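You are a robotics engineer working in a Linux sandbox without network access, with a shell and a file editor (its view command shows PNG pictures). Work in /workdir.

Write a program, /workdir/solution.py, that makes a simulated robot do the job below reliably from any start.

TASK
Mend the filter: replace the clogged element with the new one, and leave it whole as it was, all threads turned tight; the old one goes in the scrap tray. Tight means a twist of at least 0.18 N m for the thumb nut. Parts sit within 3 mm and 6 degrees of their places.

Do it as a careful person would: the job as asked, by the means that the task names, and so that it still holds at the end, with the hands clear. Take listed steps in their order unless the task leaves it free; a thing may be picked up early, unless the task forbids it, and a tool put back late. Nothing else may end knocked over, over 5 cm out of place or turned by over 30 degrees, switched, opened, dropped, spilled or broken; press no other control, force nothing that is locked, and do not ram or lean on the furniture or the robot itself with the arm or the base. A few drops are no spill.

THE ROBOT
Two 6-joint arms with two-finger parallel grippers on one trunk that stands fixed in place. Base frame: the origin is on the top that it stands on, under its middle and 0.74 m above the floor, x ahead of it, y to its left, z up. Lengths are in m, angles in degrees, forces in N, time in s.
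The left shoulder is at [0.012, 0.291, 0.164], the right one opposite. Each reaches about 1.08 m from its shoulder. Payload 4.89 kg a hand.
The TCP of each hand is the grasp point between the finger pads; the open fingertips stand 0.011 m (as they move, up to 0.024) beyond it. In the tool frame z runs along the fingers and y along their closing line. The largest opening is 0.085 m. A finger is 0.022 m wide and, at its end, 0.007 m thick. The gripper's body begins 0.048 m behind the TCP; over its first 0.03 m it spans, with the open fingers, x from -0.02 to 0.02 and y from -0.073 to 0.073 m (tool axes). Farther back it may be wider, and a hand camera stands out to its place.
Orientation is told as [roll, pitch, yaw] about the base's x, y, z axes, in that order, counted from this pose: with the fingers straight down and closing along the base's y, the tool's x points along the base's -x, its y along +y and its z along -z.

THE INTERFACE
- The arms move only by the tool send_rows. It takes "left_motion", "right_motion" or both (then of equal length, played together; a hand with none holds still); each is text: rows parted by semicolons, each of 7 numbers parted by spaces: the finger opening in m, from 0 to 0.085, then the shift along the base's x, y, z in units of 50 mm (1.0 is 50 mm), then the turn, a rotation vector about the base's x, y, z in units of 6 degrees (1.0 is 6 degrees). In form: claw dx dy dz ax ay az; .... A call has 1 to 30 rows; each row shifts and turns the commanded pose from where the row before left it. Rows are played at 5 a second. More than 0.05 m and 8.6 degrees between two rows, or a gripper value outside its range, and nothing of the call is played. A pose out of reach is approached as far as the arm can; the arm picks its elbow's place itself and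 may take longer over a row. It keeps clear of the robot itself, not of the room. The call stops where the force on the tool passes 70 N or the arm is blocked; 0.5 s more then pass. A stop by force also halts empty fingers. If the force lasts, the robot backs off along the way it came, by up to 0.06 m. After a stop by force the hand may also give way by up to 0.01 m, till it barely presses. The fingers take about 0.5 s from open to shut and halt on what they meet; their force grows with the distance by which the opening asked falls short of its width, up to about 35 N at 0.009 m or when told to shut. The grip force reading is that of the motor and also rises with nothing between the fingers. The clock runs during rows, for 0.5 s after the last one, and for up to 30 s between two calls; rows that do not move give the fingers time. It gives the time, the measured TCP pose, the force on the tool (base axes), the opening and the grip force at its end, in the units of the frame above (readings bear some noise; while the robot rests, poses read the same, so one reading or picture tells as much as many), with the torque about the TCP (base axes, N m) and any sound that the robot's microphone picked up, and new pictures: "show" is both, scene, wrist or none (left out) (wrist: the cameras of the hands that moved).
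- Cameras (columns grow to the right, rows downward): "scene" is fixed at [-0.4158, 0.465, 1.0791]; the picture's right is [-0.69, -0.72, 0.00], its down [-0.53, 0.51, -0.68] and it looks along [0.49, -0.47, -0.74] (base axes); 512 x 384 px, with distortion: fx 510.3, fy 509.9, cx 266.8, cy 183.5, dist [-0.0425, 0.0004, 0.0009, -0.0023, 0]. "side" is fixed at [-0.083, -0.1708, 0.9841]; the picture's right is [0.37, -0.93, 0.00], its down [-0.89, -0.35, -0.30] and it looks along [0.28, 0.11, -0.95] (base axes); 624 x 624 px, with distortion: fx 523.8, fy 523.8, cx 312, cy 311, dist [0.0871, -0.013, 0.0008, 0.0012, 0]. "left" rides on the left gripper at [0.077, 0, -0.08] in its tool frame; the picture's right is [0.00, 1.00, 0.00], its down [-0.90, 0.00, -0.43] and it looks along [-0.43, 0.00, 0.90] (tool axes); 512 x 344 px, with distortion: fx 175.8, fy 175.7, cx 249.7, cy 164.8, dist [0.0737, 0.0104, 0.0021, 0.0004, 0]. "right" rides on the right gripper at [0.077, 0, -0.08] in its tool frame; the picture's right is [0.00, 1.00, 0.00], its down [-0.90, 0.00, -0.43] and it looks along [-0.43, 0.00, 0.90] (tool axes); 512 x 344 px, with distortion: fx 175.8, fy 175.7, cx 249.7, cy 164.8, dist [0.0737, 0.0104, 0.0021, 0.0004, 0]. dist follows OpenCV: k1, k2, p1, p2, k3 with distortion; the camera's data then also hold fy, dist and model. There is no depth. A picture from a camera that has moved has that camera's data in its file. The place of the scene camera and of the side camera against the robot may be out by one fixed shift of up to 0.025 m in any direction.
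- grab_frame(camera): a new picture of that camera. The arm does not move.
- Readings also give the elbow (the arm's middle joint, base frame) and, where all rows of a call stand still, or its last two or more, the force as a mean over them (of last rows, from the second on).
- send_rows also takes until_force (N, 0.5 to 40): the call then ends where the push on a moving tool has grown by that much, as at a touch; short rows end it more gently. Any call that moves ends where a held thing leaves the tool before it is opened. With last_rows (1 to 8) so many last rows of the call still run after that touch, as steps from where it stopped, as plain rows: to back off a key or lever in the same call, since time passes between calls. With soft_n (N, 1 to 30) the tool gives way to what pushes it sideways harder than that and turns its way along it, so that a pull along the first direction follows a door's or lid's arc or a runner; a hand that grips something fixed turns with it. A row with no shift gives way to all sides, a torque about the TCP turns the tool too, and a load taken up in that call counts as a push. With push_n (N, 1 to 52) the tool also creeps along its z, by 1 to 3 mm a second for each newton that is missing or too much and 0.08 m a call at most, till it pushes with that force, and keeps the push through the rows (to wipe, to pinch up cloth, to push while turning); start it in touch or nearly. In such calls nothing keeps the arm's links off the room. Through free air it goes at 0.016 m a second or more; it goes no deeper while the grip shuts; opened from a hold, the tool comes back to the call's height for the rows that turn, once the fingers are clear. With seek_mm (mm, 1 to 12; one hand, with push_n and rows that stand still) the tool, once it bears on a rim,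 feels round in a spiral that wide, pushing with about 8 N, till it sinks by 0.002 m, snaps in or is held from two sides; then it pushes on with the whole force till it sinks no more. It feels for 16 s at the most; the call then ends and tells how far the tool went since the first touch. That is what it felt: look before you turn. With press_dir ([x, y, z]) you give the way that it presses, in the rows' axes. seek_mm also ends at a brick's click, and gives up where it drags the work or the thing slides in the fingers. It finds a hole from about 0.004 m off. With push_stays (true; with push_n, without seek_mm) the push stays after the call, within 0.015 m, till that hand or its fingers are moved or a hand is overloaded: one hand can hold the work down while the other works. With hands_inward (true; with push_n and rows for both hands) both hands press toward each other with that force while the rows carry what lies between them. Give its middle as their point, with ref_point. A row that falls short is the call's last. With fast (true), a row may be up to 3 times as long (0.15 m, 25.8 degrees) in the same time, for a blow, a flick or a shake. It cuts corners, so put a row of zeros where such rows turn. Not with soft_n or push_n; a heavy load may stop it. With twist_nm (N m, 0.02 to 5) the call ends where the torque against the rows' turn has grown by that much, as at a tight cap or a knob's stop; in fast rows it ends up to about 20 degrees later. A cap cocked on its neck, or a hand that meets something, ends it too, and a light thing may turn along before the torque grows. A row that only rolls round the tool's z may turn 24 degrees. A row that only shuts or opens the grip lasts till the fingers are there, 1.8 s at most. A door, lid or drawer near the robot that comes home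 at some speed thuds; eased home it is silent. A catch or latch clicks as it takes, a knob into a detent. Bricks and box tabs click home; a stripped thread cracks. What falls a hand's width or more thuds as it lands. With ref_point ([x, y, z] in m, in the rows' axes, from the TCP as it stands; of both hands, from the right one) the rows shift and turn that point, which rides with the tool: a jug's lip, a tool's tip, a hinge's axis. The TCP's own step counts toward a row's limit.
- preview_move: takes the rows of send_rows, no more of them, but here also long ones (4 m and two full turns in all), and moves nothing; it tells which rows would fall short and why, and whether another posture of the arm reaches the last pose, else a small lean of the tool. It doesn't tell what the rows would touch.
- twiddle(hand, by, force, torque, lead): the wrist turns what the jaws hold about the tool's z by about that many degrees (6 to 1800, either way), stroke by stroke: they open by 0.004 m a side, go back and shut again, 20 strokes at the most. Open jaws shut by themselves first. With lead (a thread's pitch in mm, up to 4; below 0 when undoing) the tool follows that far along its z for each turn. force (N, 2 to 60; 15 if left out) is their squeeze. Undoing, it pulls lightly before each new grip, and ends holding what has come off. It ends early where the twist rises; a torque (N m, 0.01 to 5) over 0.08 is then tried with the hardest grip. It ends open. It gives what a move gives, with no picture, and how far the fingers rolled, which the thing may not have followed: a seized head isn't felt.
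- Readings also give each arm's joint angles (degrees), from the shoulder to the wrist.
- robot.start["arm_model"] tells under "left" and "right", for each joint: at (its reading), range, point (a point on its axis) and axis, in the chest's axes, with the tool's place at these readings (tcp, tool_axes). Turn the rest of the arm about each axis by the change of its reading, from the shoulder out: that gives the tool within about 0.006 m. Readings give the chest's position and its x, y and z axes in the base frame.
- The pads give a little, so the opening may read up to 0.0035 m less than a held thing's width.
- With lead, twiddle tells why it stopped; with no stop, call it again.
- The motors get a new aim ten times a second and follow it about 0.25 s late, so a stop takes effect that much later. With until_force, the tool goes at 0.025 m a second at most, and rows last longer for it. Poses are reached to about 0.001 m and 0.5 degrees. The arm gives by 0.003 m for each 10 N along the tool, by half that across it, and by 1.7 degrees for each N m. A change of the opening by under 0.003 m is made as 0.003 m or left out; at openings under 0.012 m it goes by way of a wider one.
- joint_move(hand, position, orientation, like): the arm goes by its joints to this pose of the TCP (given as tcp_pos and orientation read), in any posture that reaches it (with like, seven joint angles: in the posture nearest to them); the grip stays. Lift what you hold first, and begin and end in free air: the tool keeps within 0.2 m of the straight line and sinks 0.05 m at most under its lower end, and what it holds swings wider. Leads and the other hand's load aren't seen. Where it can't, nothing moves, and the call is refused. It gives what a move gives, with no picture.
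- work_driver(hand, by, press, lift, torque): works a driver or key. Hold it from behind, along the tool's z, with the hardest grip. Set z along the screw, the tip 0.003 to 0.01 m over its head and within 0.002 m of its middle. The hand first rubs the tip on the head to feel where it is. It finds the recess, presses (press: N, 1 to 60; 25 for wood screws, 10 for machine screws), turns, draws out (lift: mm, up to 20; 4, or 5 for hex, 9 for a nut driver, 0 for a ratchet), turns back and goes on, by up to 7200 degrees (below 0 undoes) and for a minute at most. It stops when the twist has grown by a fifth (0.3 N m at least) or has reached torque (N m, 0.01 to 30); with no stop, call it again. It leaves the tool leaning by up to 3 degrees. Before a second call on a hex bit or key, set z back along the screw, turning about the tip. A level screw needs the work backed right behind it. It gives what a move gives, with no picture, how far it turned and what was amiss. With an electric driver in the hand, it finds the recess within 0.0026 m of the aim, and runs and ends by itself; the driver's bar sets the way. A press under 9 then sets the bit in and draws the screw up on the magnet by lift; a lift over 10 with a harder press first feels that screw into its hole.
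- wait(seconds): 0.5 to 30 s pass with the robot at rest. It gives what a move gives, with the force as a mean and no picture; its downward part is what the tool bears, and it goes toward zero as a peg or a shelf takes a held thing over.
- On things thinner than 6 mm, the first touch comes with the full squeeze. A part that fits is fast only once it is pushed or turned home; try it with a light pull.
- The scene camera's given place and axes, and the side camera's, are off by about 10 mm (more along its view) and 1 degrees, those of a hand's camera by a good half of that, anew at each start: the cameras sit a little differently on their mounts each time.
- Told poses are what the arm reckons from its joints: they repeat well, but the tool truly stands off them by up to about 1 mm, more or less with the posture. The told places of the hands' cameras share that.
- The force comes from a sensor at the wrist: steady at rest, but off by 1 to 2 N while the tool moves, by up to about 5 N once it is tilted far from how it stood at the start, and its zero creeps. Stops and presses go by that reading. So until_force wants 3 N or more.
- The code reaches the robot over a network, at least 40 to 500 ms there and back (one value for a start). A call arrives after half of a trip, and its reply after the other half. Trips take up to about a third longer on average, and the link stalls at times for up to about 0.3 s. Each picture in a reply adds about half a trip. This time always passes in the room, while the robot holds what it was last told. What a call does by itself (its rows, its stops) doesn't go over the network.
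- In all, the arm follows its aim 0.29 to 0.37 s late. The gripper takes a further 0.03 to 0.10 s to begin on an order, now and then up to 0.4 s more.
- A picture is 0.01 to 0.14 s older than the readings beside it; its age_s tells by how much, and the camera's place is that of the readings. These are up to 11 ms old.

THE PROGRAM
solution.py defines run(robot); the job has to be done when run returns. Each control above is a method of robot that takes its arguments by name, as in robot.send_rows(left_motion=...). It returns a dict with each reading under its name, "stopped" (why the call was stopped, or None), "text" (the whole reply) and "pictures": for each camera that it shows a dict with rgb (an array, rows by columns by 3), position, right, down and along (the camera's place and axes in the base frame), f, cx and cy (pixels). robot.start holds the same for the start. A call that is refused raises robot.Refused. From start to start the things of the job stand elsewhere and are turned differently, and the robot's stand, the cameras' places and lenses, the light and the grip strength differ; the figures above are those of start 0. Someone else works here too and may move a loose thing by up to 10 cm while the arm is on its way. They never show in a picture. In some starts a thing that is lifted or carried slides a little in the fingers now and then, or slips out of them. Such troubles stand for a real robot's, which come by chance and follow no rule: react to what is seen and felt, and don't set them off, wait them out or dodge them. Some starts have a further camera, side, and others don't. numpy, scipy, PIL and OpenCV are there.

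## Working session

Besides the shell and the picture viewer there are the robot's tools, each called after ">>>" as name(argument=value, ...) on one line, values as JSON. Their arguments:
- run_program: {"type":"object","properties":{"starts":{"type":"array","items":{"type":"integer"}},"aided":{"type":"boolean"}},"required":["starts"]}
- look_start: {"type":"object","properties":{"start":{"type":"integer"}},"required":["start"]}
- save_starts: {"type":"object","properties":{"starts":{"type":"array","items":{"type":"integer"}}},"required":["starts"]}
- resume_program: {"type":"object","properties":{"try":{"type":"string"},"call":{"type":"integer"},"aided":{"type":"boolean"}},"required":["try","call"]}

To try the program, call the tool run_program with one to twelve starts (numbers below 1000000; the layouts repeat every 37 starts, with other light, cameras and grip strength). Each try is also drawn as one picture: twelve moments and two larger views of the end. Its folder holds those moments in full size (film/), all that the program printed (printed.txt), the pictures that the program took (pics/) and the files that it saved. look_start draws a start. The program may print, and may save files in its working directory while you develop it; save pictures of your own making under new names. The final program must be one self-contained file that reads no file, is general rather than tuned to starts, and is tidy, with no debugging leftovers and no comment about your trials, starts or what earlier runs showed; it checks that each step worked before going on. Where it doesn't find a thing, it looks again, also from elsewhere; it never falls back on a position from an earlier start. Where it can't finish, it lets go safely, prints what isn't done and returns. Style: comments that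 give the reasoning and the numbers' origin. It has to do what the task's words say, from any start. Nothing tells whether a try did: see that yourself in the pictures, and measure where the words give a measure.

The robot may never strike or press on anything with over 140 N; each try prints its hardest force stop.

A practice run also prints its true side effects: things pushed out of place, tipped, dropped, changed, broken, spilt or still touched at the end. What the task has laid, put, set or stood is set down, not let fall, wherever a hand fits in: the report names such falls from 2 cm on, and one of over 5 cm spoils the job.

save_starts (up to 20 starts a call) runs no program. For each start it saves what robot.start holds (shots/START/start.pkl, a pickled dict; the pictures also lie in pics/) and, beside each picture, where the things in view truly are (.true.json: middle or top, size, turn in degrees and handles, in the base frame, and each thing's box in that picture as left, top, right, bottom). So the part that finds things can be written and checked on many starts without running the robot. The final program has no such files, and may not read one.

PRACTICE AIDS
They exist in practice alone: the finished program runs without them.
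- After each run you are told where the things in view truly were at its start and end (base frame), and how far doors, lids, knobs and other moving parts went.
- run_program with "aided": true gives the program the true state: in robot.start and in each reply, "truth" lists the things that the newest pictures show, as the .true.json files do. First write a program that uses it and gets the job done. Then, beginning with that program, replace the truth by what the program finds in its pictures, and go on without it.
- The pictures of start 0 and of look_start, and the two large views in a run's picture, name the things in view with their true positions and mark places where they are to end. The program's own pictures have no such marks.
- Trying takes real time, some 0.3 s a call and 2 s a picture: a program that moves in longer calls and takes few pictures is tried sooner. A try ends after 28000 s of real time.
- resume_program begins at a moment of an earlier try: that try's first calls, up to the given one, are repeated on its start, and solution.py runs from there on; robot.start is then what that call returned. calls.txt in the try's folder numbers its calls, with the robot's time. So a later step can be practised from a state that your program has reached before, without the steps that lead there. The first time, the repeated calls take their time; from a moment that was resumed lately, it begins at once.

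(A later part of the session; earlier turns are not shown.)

```bash
cd /workdir; cat src/d_job.py
```

```text
# ---------------------------------------------------------------------------------------------
# The job
# ---------------------------------------------------------------------------------------------

PITCH = 0.001       # of the stud's thread
LOOK_OVER = 0.05    # from this far above a thing the TCP's fingers do not hide it
FINGER_ROOM = 0.018  # how much wider than a part the fingers open to come down round it


class Slipped(Exception):
    """A part is not, or no longer, in the fingers as it should be."""


class Job:
    def __init__(self, robot):
        self.robot = robot
        self.hands = [Hand(robot, 'left'), Hand(robot, 'right')]
        self.bench = Bench()
        self.active = None      # the arm at work; the other one is swung aside
        self.main = None        # the arm that takes the filter apart
        self.views = []
        self.bare = None

    def other(self, hand):
        return self.hands[hand is self.hands[0]]

    @property
    def stud(self):
        return self.bench.plate[:2]

    # ----- getting about -----

    def room(self, hand, poses, opening, load=None, ignore=()):
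        """Clearance at the poses, with the other arm out of the way."""
        other = self.other(hand)
        aside = other.pose if self.active is hand else self.way_aside(other)[-1]
        return self.bench.clearance(hand.side, poses, opening, aside, load, ignore)

    def best_yaw(self, hand, xy, low, high, opening, ignore=(), load=None):
        """The yaw with room enough for going up and down over xy, and that room."""
        yaws = -hand.side * np.arange(40, 251, 10)
        poses = [pose_at(xy, z, yaw) for yaw in yaws for z in np.linspace(low, high, 5)]
        room = self.room(hand, poses, opening, load, ignore).reshape(len(yaws), -1).min(1)
        # Near 140 degrees the camera points away from both the mast and the leaflet.
        best = np.argmax(np.minimum(room, AMPLE) - 5e-5 * np.abs(np.abs(yaws) - 140))
        return yaws[best], room[best]

    @staticmethod
    def lookout(hand, yaw=90):
        """High over the bench, between the mast and the leaflet."""
        return pose_at([0.19, hand.side * 0.17], 0.36, -hand.side * yaw)

    def way_aside(self, hand):
        """Poses that swing an arm outward about its foot, as far as the leaflet lets it.

        Its shoulder then no longer hangs over the bench. The hand stays close in while it passes
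        the wall, and then stretches out so that the elbow does not lean back over the work.
        """
        foot = SHOULDER[:2] * [1, hand.side]
        bearings = np.arange(-54, 91, 12)
        radii = np.interp(bearings, [-54, -30, 20, 70], [0.32, 0.3, 0.3, 0.45])
        heights = np.interp(bearings, [-54, 0], [0.4, 0.5])
        way = np.array([pose_at(foot + r * heading(hand.side * a), z, hand.side * (a - 36))
                        for a, r, z in zip(bearings, radii, heights)])
        room = self.bench.clearance(hand.side, way, 0.085, self.lookout(self.other(hand)))
        return way[:max(1, np.cumprod(room > 0.015).sum())]

    def go(self, hand, *path, **options):
        """A move through free air, which has to arrive."""
        why = hand.move(*path, **options)
        self.check_hold(hand)
        if why:
            raise Unfinished(f'the {hand.name} arm did not get where it was sent: {why}')

    def check_hold(self, hand):
        if hand.load and hand.opening < hand.load.width - 0.005:
            raise Slipped(f'the {hand.load.name} has left the fingers')

    def travel(self, hand, goal):
        """Go to a pose by the shortest way that has room."""
        start, other = hand.at(), self.other(hand).pose
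        ends = self.bench.clearance(hand.side, [start, goal], hand.opening, other, hand.load)
        margin = CARRY if hand.load else AMPLE

        def spare(poses):
            """The room beyond what is wanted; near its ends a way has no more than they have."""
            room = self.bench.clearance(hand.side, poses, hand.opening, other, hand.load)
            wanted = [room_there + 0.1 * np.linalg.norm(poses[:, :2] - end[:2], axis=1)
                      for room_there, end in zip(ends, (start, goal))]
            return room - np.clip(np.minimum(*wanted), SCANT, margin) + 0.002

        # An empty hand stays up. A load is kept low, so that it has not far to fall if it slips.
        levels = (min if hand.load else max)(start[2], goal[2]) + 0.3 * np.linspace(0, 1, 13) ** 2
        levels = np.unique(np.r_[levels, max(start[2], goal[2])])
        yaws = [(start[5] + goal[5]) / 2, -hand.side * 140, -hand.side * 190]
        detours = sorted(itertools.product([0.11, 0.16, 0.21], np.arange(-0.2, 0.21, 0.1), yaws),
                         key=lambda v: np.hypot(*(v[:2] - start[:2])) + np.hypot(*(v[:2] - goal[:2])))
        best, best_spare = None, -np.inf
        for via in [None] + detours:
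            corners = [start, pose_at(via, 0, via[2]), goal] if via else [start, goal]
            track = between(*np.array(corners) * [1, 1, 0, 1, 1, 1])
            table = np.repeat(track[:, None], len(levels), 1)
            table[..., 2] = levels
            spares = np.minimum(spare(table.reshape(-1, 6)), 0).reshape(len(track), -1)
            heights = levels[np.argmax(spares - 0.001 * levels, 1)]
            heights[[0, -1]] = np.maximum(heights[[0, -1]], [start[2], goal[2]])
            track[:, 2] = ndimage.maximum_filter1d(heights, 3) if hand.load else heights.max()
            least = spare(between(start, *track, goal)).min()
            if least > best_spare:
                best, best_spare = [start, *track, goal], least
            if least > -0.001:
                break
        room = self.bench.clearance(hand.side, between(*best), hand.opening, other, hand.load)
        if room.min() < min(SCANT, ends.min() - 0.001):
            raise Unfinished(f'the {hand.name} arm has no clear way to {goal[:3].round(3)}')
        best = bends(best)
        dbg('  travel', mm(ends), mm(best_spare), via, [mm(p[:3]) for p in best])
        self.go(hand, *best[1:], step=0.02 if hand.load else 0.04, still=1)

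    def use(self, hand):
        """Let this arm work, with the other one swung aside."""
        if self.active is hand:
            return
        idle = self.other(hand)
        if self.active:
            self.travel(idle, self.lookout(idle))
        self.go(idle, *self.way_aside(idle))
        if self.active:
            self.go(hand, *self.way_aside(hand)[::-1], self.lookout(hand))
        self.active = hand

    # ----- finding things -----

    def survey(self):
        """Find the leaflet, the filter, the tray and the new element from high up."""
        # The arm that is nearer to the middle makes way first; each begins by backing off the wall.
        for hand in sorted(self.hands, key=lambda hand: hand.side * hand.pose[1]):
            up = hand.at(hand.aim[:2] - [0.03, 0], max(0.36, hand.aim[2]))
            self.go(hand, up, self.lookout(hand, 170), still=1)
            self.views.append(hand.look())
            self.go(hand, self.lookout(hand), turn=20, still=1)
        self.views += [hand.look() for hand in self.hands]
        bench = self.bench
        bench.card, fit = find_card(self.views)
        say('card', bench.card.round(3), round(fit, 2))
        bench.plate, fit = find_filter(self.views, bench.card)
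        say('filter', bench.plate.round(3), round(fit, 2))
        bench.tray, fit = find_tray(self.views, bench.card)
        say('tray', bench.tray.round(3), round(fit, 2))
        place, fit = find_element(self.views, bench.card)
        bench.standing[NEW] = place[:2]
        say('element', place.round(3), round(fit, 2))
        self.bare = bare_bench(self.views)

    def review(self, hand):
        """Look over the whole bench from above the filter."""
        poses = np.array([pose_at([x, 0], z, -hand.side * yaw) for z in (0.28, 0.32)
                          for x in (0.16, 0.19) for yaw in (180, 165, 150)])
        room = np.minimum(self.room(hand, poses, hand.opening), AMPLE)
        self.travel(hand, poses[room.argmax()])
        view = hand.look()
        dev_review(self, view)

    def calibrate_on(self, hand, rims, xy, top):
        """Look at a standing part from three sides and two heights; returns its xy."""
        yaws = -hand.side * np.arange(70, 231, 10)
        sightings = []
        for rise, count, way in ((0.1, 2, 1), (0.04, 3, -1)):
            poses = np.array([pose_at(xy, top + rise, yaw) for yaw in yaws])[::way]
            room = self.room(hand, poses, hand.opening)
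            poses = poses[room > min(0.01, np.median(room))]
            for pose in poses[np.linspace(0, len(poses) - 1, count).astype(int)]:
                self.travel(hand, pose)
                view = hand.look()
                found, fit = find_rims(view, rims, top, xy, 0.025)
                dbg('  sight', mm(found), round(fit, 2))
                self.views.append(view)
                if fit > 0.4:
                    sightings.append((view, top, found))
        if len(sightings) < 3:
            raise Unfinished('the hand camera could not be calibrated')
        xy, misfit = calibrate(sightings, xy)
        hand.camera.calibrated = True
        say('calibrated', hand.name, mm(xy), round(misfit, 2), mm(hand.camera.mount[:3]))
        return xy

    def sight(self, hand, part):
        """Hover over a part on the bench and find its exact place."""
        for _ in range(4):
            xy = self.bench.standing[part]
            if not hand.camera.calibrated:
                xy = self.bench.standing[part] = self.calibrate_on(hand, RIMS[part], xy, part.height)
            yaw, _ = self.grip_yaw(hand, part, xy)
            self.travel(hand, pose_at(xy, part.height + LOOK_OVER, yaw))
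            found, fit = find_rims(hand.look(), RIMS[part], part.height, xy, 0.025)
            say('sight', part.name, mm(found), mm(found - xy), round(fit, 2))
            if fit < 0.35:
                raise Unfinished(f'the {part.name} is not where it was')
            self.bench.standing[part] = found
            if np.linalg.norm(found - xy) < 0.006:
                return found, yaw
        raise Unfinished(f'the {part.name} does not stay put')

    # ----- choosing -----

    def grip_yaw(self, hand, part, xy, floor=0.0, ignore=None):
        top = floor + part.height
        return self.best_yaw(hand, xy, grip_height(part, top), top + LOOK_OVER,
                             part.width + FINGER_ROOM, [ignore or part])

    def stud_yaw(self, hand, part):
        return self.best_yaw(hand, self.stud, grip_height(part, part.home), self.over_stud(part),
                             part.width + FINGER_ROOM, ['filter'])

    @staticmethod
    def over_stud(part):
        return grip_height(part, STUD_TOP + CARRY + part.height)

    def free_spot(self, hand, part):
        """The nearest bare place where this hand can stand a part, or None."""
        cells = GRID[::3, ::3][self.bare[::3, ::3]]
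        cells = cells[(cells[:, 0] > 0) & (np.abs(cells[:, 1]) < 0.3)]
        cells = cells[self.bench.distance(raised(cells, 0.01)) > part.radius + 0.025]
        for xy in self.bench.standing.values():     # leave room for the fingers round the others
            cells = cells[np.linalg.norm(cells - xy, axis=1) > 0.08]
        cells = cells[np.argsort(np.linalg.norm(cells - self.stud, axis=1))]
        best, best_room = None, 0.008
        for xy in cells[:120]:
            room = self.grip_yaw(hand, part, xy)[1]
            if room > best_room:
                best, best_room = xy, room
            if room > 0.02:
                break
        return best

    def tray_spot(self, hand):
        """Where in the tray this hand can best stand the old element, and its room there."""
        slack = TRAY - TRAY_WALL - OLD.radius - 0.012
        spots = out_of(np.r_[[[0, 0]], outline(slack, 2)], self.bench.tray)
        rooms = [self.grip_yaw(hand, OLD, xy, TRAY_FLOOR, 'tray')[1] for xy in spots]
        best = int(np.argmax(np.minimum(rooms, 0.015)))
        return spots[best], rooms[best]

    def choose_main(self):
        """The arm that can lay the three parts aside and leaves the least to the other."""
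        def merit(hand):
            standing = dict(self.bench.standing)
            rooms = [self.tray_spot(hand)[1], self.grip_yaw(hand, NEW, standing[NEW])[1]]
            for part in (NUT, BOWL, SEAT):
                spot = self.free_spot(hand, part)
                if spot is not None:
                    self.bench.standing[part] = spot
            laid, self.bench.standing = len(self.bench.standing), standing
            say('merit', hand.name, laid, mm(rooms))
            return laid, sum(room > 0.01 for room in rooms), min(rooms)
        return max(self.hands, key=merit)

    def hand_for(self, room_of):
        """The arm at work if it has room, else whichever has more."""
        if room_of(self.active) > 0.01:
            return self.active
        hand = max(self.hands, key=room_of)
        if room_of(hand) < SCANT:
            raise Unfinished('neither arm can get there')
        return hand

    # ----- handling -----

    def lower(self, hand, xy, z, force=4):
        """Go down gently to z, or to a touch before that. Returns whether it touched."""
        why = hand.move(hand.at(xy, z), step=0.002 if hand.aim[2] - z < 0.03 else 0.004,
                        until_force=force)
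        self.check_hold(hand)
        return why is not None

    def grasp(self, hand, part, xy, top):
        """Come down round a part and shut the fingers on it."""
        z = grip_height(part, top)
        self.go(hand, hand.at(xy, max(hand.aim[2] - 0.02, top + 0.028)))
        if self.lower(hand, xy, z, force=6):
            raise Unfinished(f'the fingers met something on the way down to the {part.name}')
        hand.set_grip(part.width - 0.008)
        if not -0.004 < hand.opening - part.width < 0.002:
            raise Unfinished(f'the fingers did not find the {part.name}')
        hand.load = part

    def release(self, hand, z):
        """Open, and go straight up to z."""
        part, hand.load = hand.load, None
        hand.set_grip(part.width + FINGER_ROOM)
        self.go(hand, hand.at(z=z), step=0.015, still=1)

    def in_hand(self, hand):
        """How far off the tool's axis the held part shows."""
        part = hand.load
        top = hand.pose[2] - grip_height(part, 0)
        found, fit = find_rims(hand.look(), RIMS[part][:2], top, hand.pose[:2], 0.015)
        say('in hand', part.name, mm(into(found, hand.pose[[0, 1, 5]])), round(fit, 2), hand.opening)
        return found - hand.pose[:2], fit

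    def take_from_filter(self, hand, part):
        yaw, _ = self.stud_yaw(hand, part)
        self.review(hand)
        hand.set_grip(part.width + FINGER_ROOM)
        self.travel(hand, pose_at(self.stud, part.home + LOOK_OVER, yaw))
        found, fit = find_rims(hand.look(), RIMS[part], part.home, self.stud, 0.01)
        say('on filter', part.name, mm(found - self.stud), round(fit, 2))
        self.grasp(hand, part, self.stud, part.home)
        self.lift_off(hand)

    def lift_off(self, hand):
        part = hand.load
        why = hand.move(hand.at(self.stud, self.over_stud(part)), step=0.005, until_force=15, still=1)
        self.check_hold(hand)
        if why:
            raise Unfinished(f'the {part.name} does not come off the stud')
        self.bench.stack_top = STUD_TOP
        self.in_hand(hand)

    def stand(self, hand, xy, floor=0.0, ignore=None):
        """Set the held part down, and let go only once it is felt to stand."""
        part = hand.load
        yaw, _ = self.grip_yaw(hand, part, xy, floor, ignore)
        z = grip_height(part, floor + part.height)
        self.travel(hand, pose_at(xy, z + CARRY + (TRAY_RIM - floor if floor else 0), yaw))
        self.in_hand(hand)
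        touched = self.lower(hand, xy, z - 0.005)
        say('stand', part.name, touched, mm(hand.pose[2] - z))
        if not touched or hand.pose[2] - z > part.bite:
            raise Unfinished(f'the {part.name} was not felt to stand')
        self.release(hand, floor + part.height + LOOK_OVER)
        found, fit = find_rims(hand.look(), RIMS[part], floor + part.height, xy, 0.015)
        say('stood', part.name, mm(found), mm(found - xy), round(fit, 2))
        self.bench.standing[part] = found

    def lay_aside(self, hand):
        spot = self.free_spot(hand, hand.load)
        if spot is None:
            raise Unfinished(f'there is no free place for the {hand.load.name}')
        self.stand(hand, spot)

    def take_from_bench(self, hand, part):
        self.review(hand)
        hand.set_grip(part.width + FINGER_ROOM)
        xy, _ = self.sight(hand, part)
        self.grasp(hand, part, xy, part.height)
        del self.bench.standing[part]
        self.go(hand, hand.at(z=hand.aim[2] + CARRY), step=0.01, still=1)
        self.in_hand(hand)

    def put_on_stud(self, hand, top):
        """Lower the held part over the stud until its top is no higher than `top`."""
        part = hand.load
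        yaw, _ = self.stud_yaw(hand, part)
        self.travel(hand, pose_at(self.stud, self.over_stud(part), yaw))
        self.in_hand(hand)
        z = grip_height(part, top)
        touched = self.lower(hand, self.stud, z - 0.005)
        say('on stud', part.name, touched, mm(hand.pose[2] - z), mm(hand.pose[:2] - self.stud))
        if hand.pose[2] > z + 0.002:
            hand.move(still=5, free=False, push_n=6, seek_mm=4)
            say('sought', part.name, mm(hand.pose[2] - z), mm(hand.pose[:2] - self.stud))
        if hand.pose[2] > z + 0.002:
            raise Unfinished(f'the {part.name} does not go home')

    def fit(self, hand, part):
        self.take_from_bench(hand, part)
        self.put_on_stud(hand, part.home)
        self.release(hand, part.home + LOOK_OVER)
        found, fit = find_rims(hand.look(), RIMS[part], part.home, self.stud, 0.01)
        say('fitted', part.name, mm(found - self.stud), round(fit, 2))

    # ----- the nut -----

    def stroke_ends(self, hand):
        """The yaws between which the fingers can turn the nut: (lower, higher)."""
        yaws = np.sort(-hand.side * np.arange(50, 231, 5))
        poses = [pose_at(self.stud, grip_height(NUT, NUT.home), yaw) for yaw in yaws]
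        room = self.room(hand, poses, NUT.width + 0.01, ignore=['filter'])
        runs, _ = ndimage.label(room > min(0.012, 0.4 * room.max()))
        yaws = yaws[runs == np.bincount(runs[runs > 0]).argmax()]
        middle = (yaws[0] + yaws[-1]) / 2
        return max(yaws[0], middle - 72), min(yaws[-1], middle + 72)

    def feel_top(self, hand):
        """Touch the nut's top with the shut fingers; returns the TCP's height there."""
        hand.set_grip(0.012)
        z = NUT.home + tip_reach(0.012)
        self.travel(hand, pose_at(self.stud, z + 0.012, np.mean(self.stroke_ends(hand))))
        if not self.lower(hand, self.stud, z - 0.004):
            raise Unfinished('the nut was not felt on the filter')
        felt = hand.pose[2]
        self.go(hand, hand.at(z=z + 0.012))
        say('top', mm(felt - z))
        return felt

    def regrip(self, hand, z, yaw):
        """Let go of the nut, swing back to this yaw and take it again."""
        hand.load = None
        hand.set_grip(NUT.width + 0.01)
        self.go(hand, pose_at(self.stud, z, yaw), turn=24)
        hand.set_grip(NUT.width - 0.012)
        hand.load = NUT
        self.check_hold(hand)

    def stroke(self, hand, z, yaw, **options):
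        """Turn the held nut to this yaw. The nut draws the hand toward the stud's true axis."""
        start = hand.pose[:2]
        why = hand.move(pose_at(self.stud, z, yaw), turn=24, free=False, **options)
        self.bench.plate[:2] += 0.3 * ((start + hand.pose[:2]) / 2 - self.stud)
        return why

    def nut_is_free(self, hand):
        """Pull by 3.5 mm, which is some 10 N if the thread holds, and see if the hand rises."""
        z, before = hand.aim[2], hand.pose[2]
        hand.move(hand.at(z=z + 0.0035), still=1, free=False)
        if hand.pose[2] - before > 0.0018 and hand.force[2] > -3:
            return True
        hand.move(hand.at(z=z), free=False)
        return False

    def unscrew(self, hand):
        low, high = self.stroke_ends(hand)
        say('strokes', low, high)
        hand.set_grip(NUT.width + 0.01)
        z = grip_height(NUT, NUT.home)
        self.travel(hand, pose_at(self.stud, z + 0.022, low))
        self.grasp(hand, NUT, self.stud, NUT.home)
        turns = 0
        while turns < 12:
            if turns:
                self.regrip(hand, z + turns * PITCH, low)
            turns += (high - low) / 360
            self.stroke(hand, z + turns * PITCH, high)
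            if turns > 5 and self.nut_is_free(hand):
                say('free after', round(turns, 2), mm(self.stud))
                self.lift_off(hand)
                return turns
        raise Unfinished('the nut does not come off')

    def tighten(self, hand, z, yaw):
        """Turn on in small steps; returns the greatest twist that the wrist has felt."""
        self.regrip(hand, z, yaw)
        idle, most = hand.twist, 0
        for step in range(1, 13):
            hand.move(hand.at(yaw=yaw - 3 * step), free=False)
            most = max(most, hand.twist - idle)
            if most > 0.4:
                break
        say('tighten', 3 * step, round(most, 2), round(idle, 2))
        return most

    def screw_on(self, hand):
        low, high = self.stroke_ends(hand)
        home = grip_height(NUT, NUT.home)
        self.take_from_bench(hand, NUT)
        self.put_on_stud(hand, NUT.home + 0.007)
        self.bench.stack_top = NUT.home
        z, turns = hand.pose[2], 0
        while turns < 12:
            start = hand.aim[5]
            z = max(home, z - (start - low) / 360 * PITCH)
            why = self.stroke(hand, z - 0.0005, low, twist_nm=0.12)
            turns += (start - hand.pose[5]) / 360
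            if why:
                say('run down', round(turns, 2), mm(self.stud))
                if self.tighten(hand, z, high) > 0.27:
                    self.release(hand, NUT.home + LOOK_OVER)
                    hand.look()
                    return
            self.regrip(hand, z, high)
        raise Unfinished('the nut does not get tight')

    # ----- the whole -----

    def mend(self):
        self.survey()
        hand = self.main = self.choose_main()
        self.use(hand)
        hand.set_grip(0.056)
        rims = RIMS[NUT] + [(0.026, NUT.home - BOWL.home, 1)]
        self.bench.plate[:2] = self.calibrate_on(hand, rims, self.stud, NUT.home)
        own = [view for view in self.views if view.camera is hand.camera]
        self.bench.card = find_card(own)[0]
        self.bench.plate[2] = find_filter(own, self.bench.card)[0][2]
        say('again', self.bench.card.round(3), self.bench.plate.round(3))
        whole = self.feel_top(hand)
        self.unscrew(hand)
        self.lay_aside(hand)
        for part in (BOWL, SEAT):
            self.take_from_filter(hand, part)
            self.lay_aside(hand)

        hand = self.hand_for(lambda hand: self.tray_spot(hand)[1])
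        self.use(hand)
        self.take_from_filter(hand, OLD)
        self.stand(hand, self.tray_spot(hand)[0], TRAY_FLOOR, 'tray')

        hand = self.hand_for(lambda hand: self.grip_yaw(hand, NEW, self.bench.standing[NEW])[1])
        self.use(hand)
        self.fit(hand, NEW)

        hand = self.main
        self.use(hand)
        for part in (SEAT, BOWL):
            self.fit(hand, part)
        self.screw_on(hand)
        say('DONE top diff', mm(self.feel_top(hand) - whole))
        self.travel(hand, self.lookout(hand))


def run(robot):
    job = Job(robot)
    try:
        job.mend()
    except (Unfinished, Slipped, robot.Refused) as why:
        say(f'Not done: {why}.')
        hand = job.active
        hand.look()
        robot.wait(seconds=2)
        hand.load = None
        hand.move(hand.at(z=0.25), still=1)
        job.review(hand)
    dev_save()
```

```bash
cd /workdir; ls runs | tail -30 | tr '\n' ' '; echo; python3 - <<'E'
import glob,re,collections,numpy as np
S=collections.defaultdict(list)
for f in glob.glob('runs/02[16]_*/log.txt'):
    for l in open(f):
        m=re.match(r'(on filter|fitted|stood|sight) ([a-z ]+) .*\[([-\d.]+), ([-\d.]+)\] ([\d.]+)$',l.strip())
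        if m: S[m[1],m[2]].append((np.hypot(float(m[3]),float(m[4])),float(m[5])))
for k,v in sorted(S.items()):
    v=np.array(v); print(k,len(v),'off max %.1f med %.1f'%(v[:,0].max(),np.median(v[:,0])),'fit',np.sort(v[:,1])[:3],np.median(v[:,1]))
E
cat t5.py; cat shots.py; cat data.py | head -40
```

```text
019_start77 020_start77 021_start111 021_start112 021_start113 021_start114 021_start115 021_start116 021_start117 021_start118 021_start119 021_start120 021_start121 021_start122 022_start113 023_start113 024_start113 025_start113 026_start113 026_start123 026_start124 026_start125 026_start126 026_start127 026_start128 026_start129 026_start130 026_start131 026_start132 026_start133 
('fitted', 'bowl') 19 off max 1.7 med 0.5 fit [0.64 0.65 0.71] 0.89
('fitted', 'new element') 22 off max 1.3 med 0.4 fit [0.87 0.93 1.01] 1.085
('fitted', 'spring seat') 21 off max 6.7 med 0.9 fit [0.34 0.35 0.41] 0.51
('on filter', 'bowl') 24 off max 1.0 med 0.5 fit [0.61 0.7  0.71] 0.875
('on filter', 'clogged element') 23 off max 1.8 med 0.6 fit [0.67 0.8  0.83] 0.93
('on filter', 'spring seat') 23 off max 1.6 med 0.4 fit [0.56 0.59 0.61] 0.77
('sight', 'bowl') 21 off max 11.0 med 0.2 fit [0.11 0.61 0.68] 0.91
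('sight', 'new element') 25 off max 7.1 med 3.3 fit [1.05 1.05 1.07] 1.23
('sight', 'spring seat') 22 off max 24.1 med 0.3 fit [0.12 0.92 0.94] 1.06
('sight', 'thumb nut') 19 off max 0.6 med 0.2 fit [0.73 0.73 0.74] 0.84
('stood', 'bowl') 23 off max 1.4 med 0.8 fit [0.62 0.66 0.67] 0.9
('stood', 'clogged element') 22 off max 1.5 med 0.5 fit [0.8  1.01 1.03] 1.1
('stood', 'spring seat') 23 off max 1.2 med 0.7 fit [0.93 0.94 0.95] 1.06
('stood', 'thumb nut') 24 off max 1.7 med 0.9 fit [0.7  0.7  0.72] 0.86
from shots import *
import time,sys
PARTS={p.name:p for p in (NUT,BOWL,SEAT,OLD,NEW)}
res={}
STACK=[[OLD,SEAT],[OLD],[],[],[NEW],[NEW,SEAT],[NEW,SEAT,BOWL]]
STACK=[[OLD,SEAT,BOWL],[OLD,SEAT],[OLD],[],[NEW],[NEW,SEAT],[NEW,SEAT,BOWL]]
ims=[]
for s in list(shots())[::2]:
    if s['id'] in('127_6','113_1','131_6'): continue
    v=s['view']; k=int(s['id'][-1])
    op=[0.048,0.071,0.037,0.058,0.058,0.037,0.071][k]
    balls=np.concatenate(finger_balls(op)); v.hide(s['pose'][:3]+balls[:,:3]@tool_axes(s['pose']).T,balls[:,3]+0.004)
    if len(ims)<4: ims.append(v.picture['rgb']*(0.5+0.5*v.clear[...,None])+60*(1-v.clear[...,None])*[1,0,0])
    for name,xy in s['standing'].items():
        part=PARTS[name]
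        b=Bench(); b.card=s['card']; b.tray=s['tray']; b.plate=s['plate']; b.lies={PARTS[n]:standing(PARTS[n],p) for n,p in s['standing'].items() if n!=name}
        for p in STACK[k]: b.lies[p]=standing(p,b.plate[:2],p.home)
        t=time.time()
        lie,fit=find_part(v,part,b)
        t=time.time()-t
        l2,f2=find_part(v,part,b,[np.r_[xy+d,0] for d in np.r_[ring(0.02,6),[[0,0]]]])
        res.setdefault(name,[]).append((s['id'],fit,f2,np.linalg.norm(lie[:2]-xy)*1000,lie[5],t,l2[:3].round(2).tolist()))
sheet(ims,2,'v/a.png')
for name,r in res.items():
    a=np.array([x[1:6] for x in r])
    print(name,len(r),'true min/med',a[:,0].min().round(2),np.median(a[:,0]).round(2),'false max/med',a[:,1].max().round(2),np.median(a[:,1]).round(2),'err max',a[:,2].max().round(1),'t',a[:,4].mean().round(1))
    for x in r:
        if x[1]<x[2]+0.12 or x[3]>10: print('   ',x[0],np.round(x[1:5],2),x[6])
import pickle,glob
from core import *
def shots(pat='runs/026_*'):
    for d in sorted(glob.glob(pat)):
        try: S=pickle.load(open(d+'/shots.pkl','rb'))
        except Exception: continue
        for k,s in enumerate(S):
            c=Camera(); c.mount=s['mount']; c.grey=s['grey']
            s['view']=View(c,s['picture']); s['id']=d[-3:]+'_%d'%k
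            yield s
def sheet(ims,cols,out,scale=1.0):
    ims=[cv2.resize(np.asarray(i).astype(np.uint8),None,fx=scale,fy=scale,interpolation=cv2.INTER_CUBIC) for i in ims]
    ims=[i if i.ndim==3 else np.dstack([i]*3) for i in ims]
    while len(ims)%cols: ims.append(ims[0]*0)
    cv2.imwrite(out,np.vstack([np.hstack(ims[i:i+cols]) for i in range(0,len(ims),cols)])[...,::-1])
if __name__=='__main__':
    S={s['id']:s for s in shots()}
    sheet([S[k]['picture']['rgb'][:260] for k in ('113_1','123_3','124_3','126_3','127_5','127_6','128_3','133_3')],2,'v/a.png',1.4)
    print([k for k in S if k[:3] in('127','113')])
import pickle,glob,numpy as np,cv2
def runs(pat='01[67]'):
    out={}
    for f in sorted(glob.glob(f'/workdir/runs/{pat}_start*/data.pkl')):
        out[int(f.split('start')[1].split('/')[0])]=pickle.load(open(f,'rb'))
    return out
def sheet(ims,cols,f,sc=1):
    ims=[cv2.resize(i,None,fx=sc,fy=sc,interpolation=cv2.INTER_AREA if sc<1 else cv2.INTER_CUBIC) for i in ims]
    ims=[np.dstack([i]*3) if i.ndim==2 else i for i in ims]
    h=max(i.shape[0] for i in ims); w=max(i.shape[1] for i in ims)
    ims=[cv2.copyMakeBorder(np.ascontiguousarray(i),0,h-i.shape[0]+2,0,w-i.shape[1]+2,cv2.BORDER_CONSTANT) for i in ims]
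    while len(ims)%cols: ims.append(ims[0]*0)
    cv2.imwrite(f,np.vstack([np.hstack(ims[i:i+cols]) for i in range(0,len(ims),cols)])[:,:,::-1])
```

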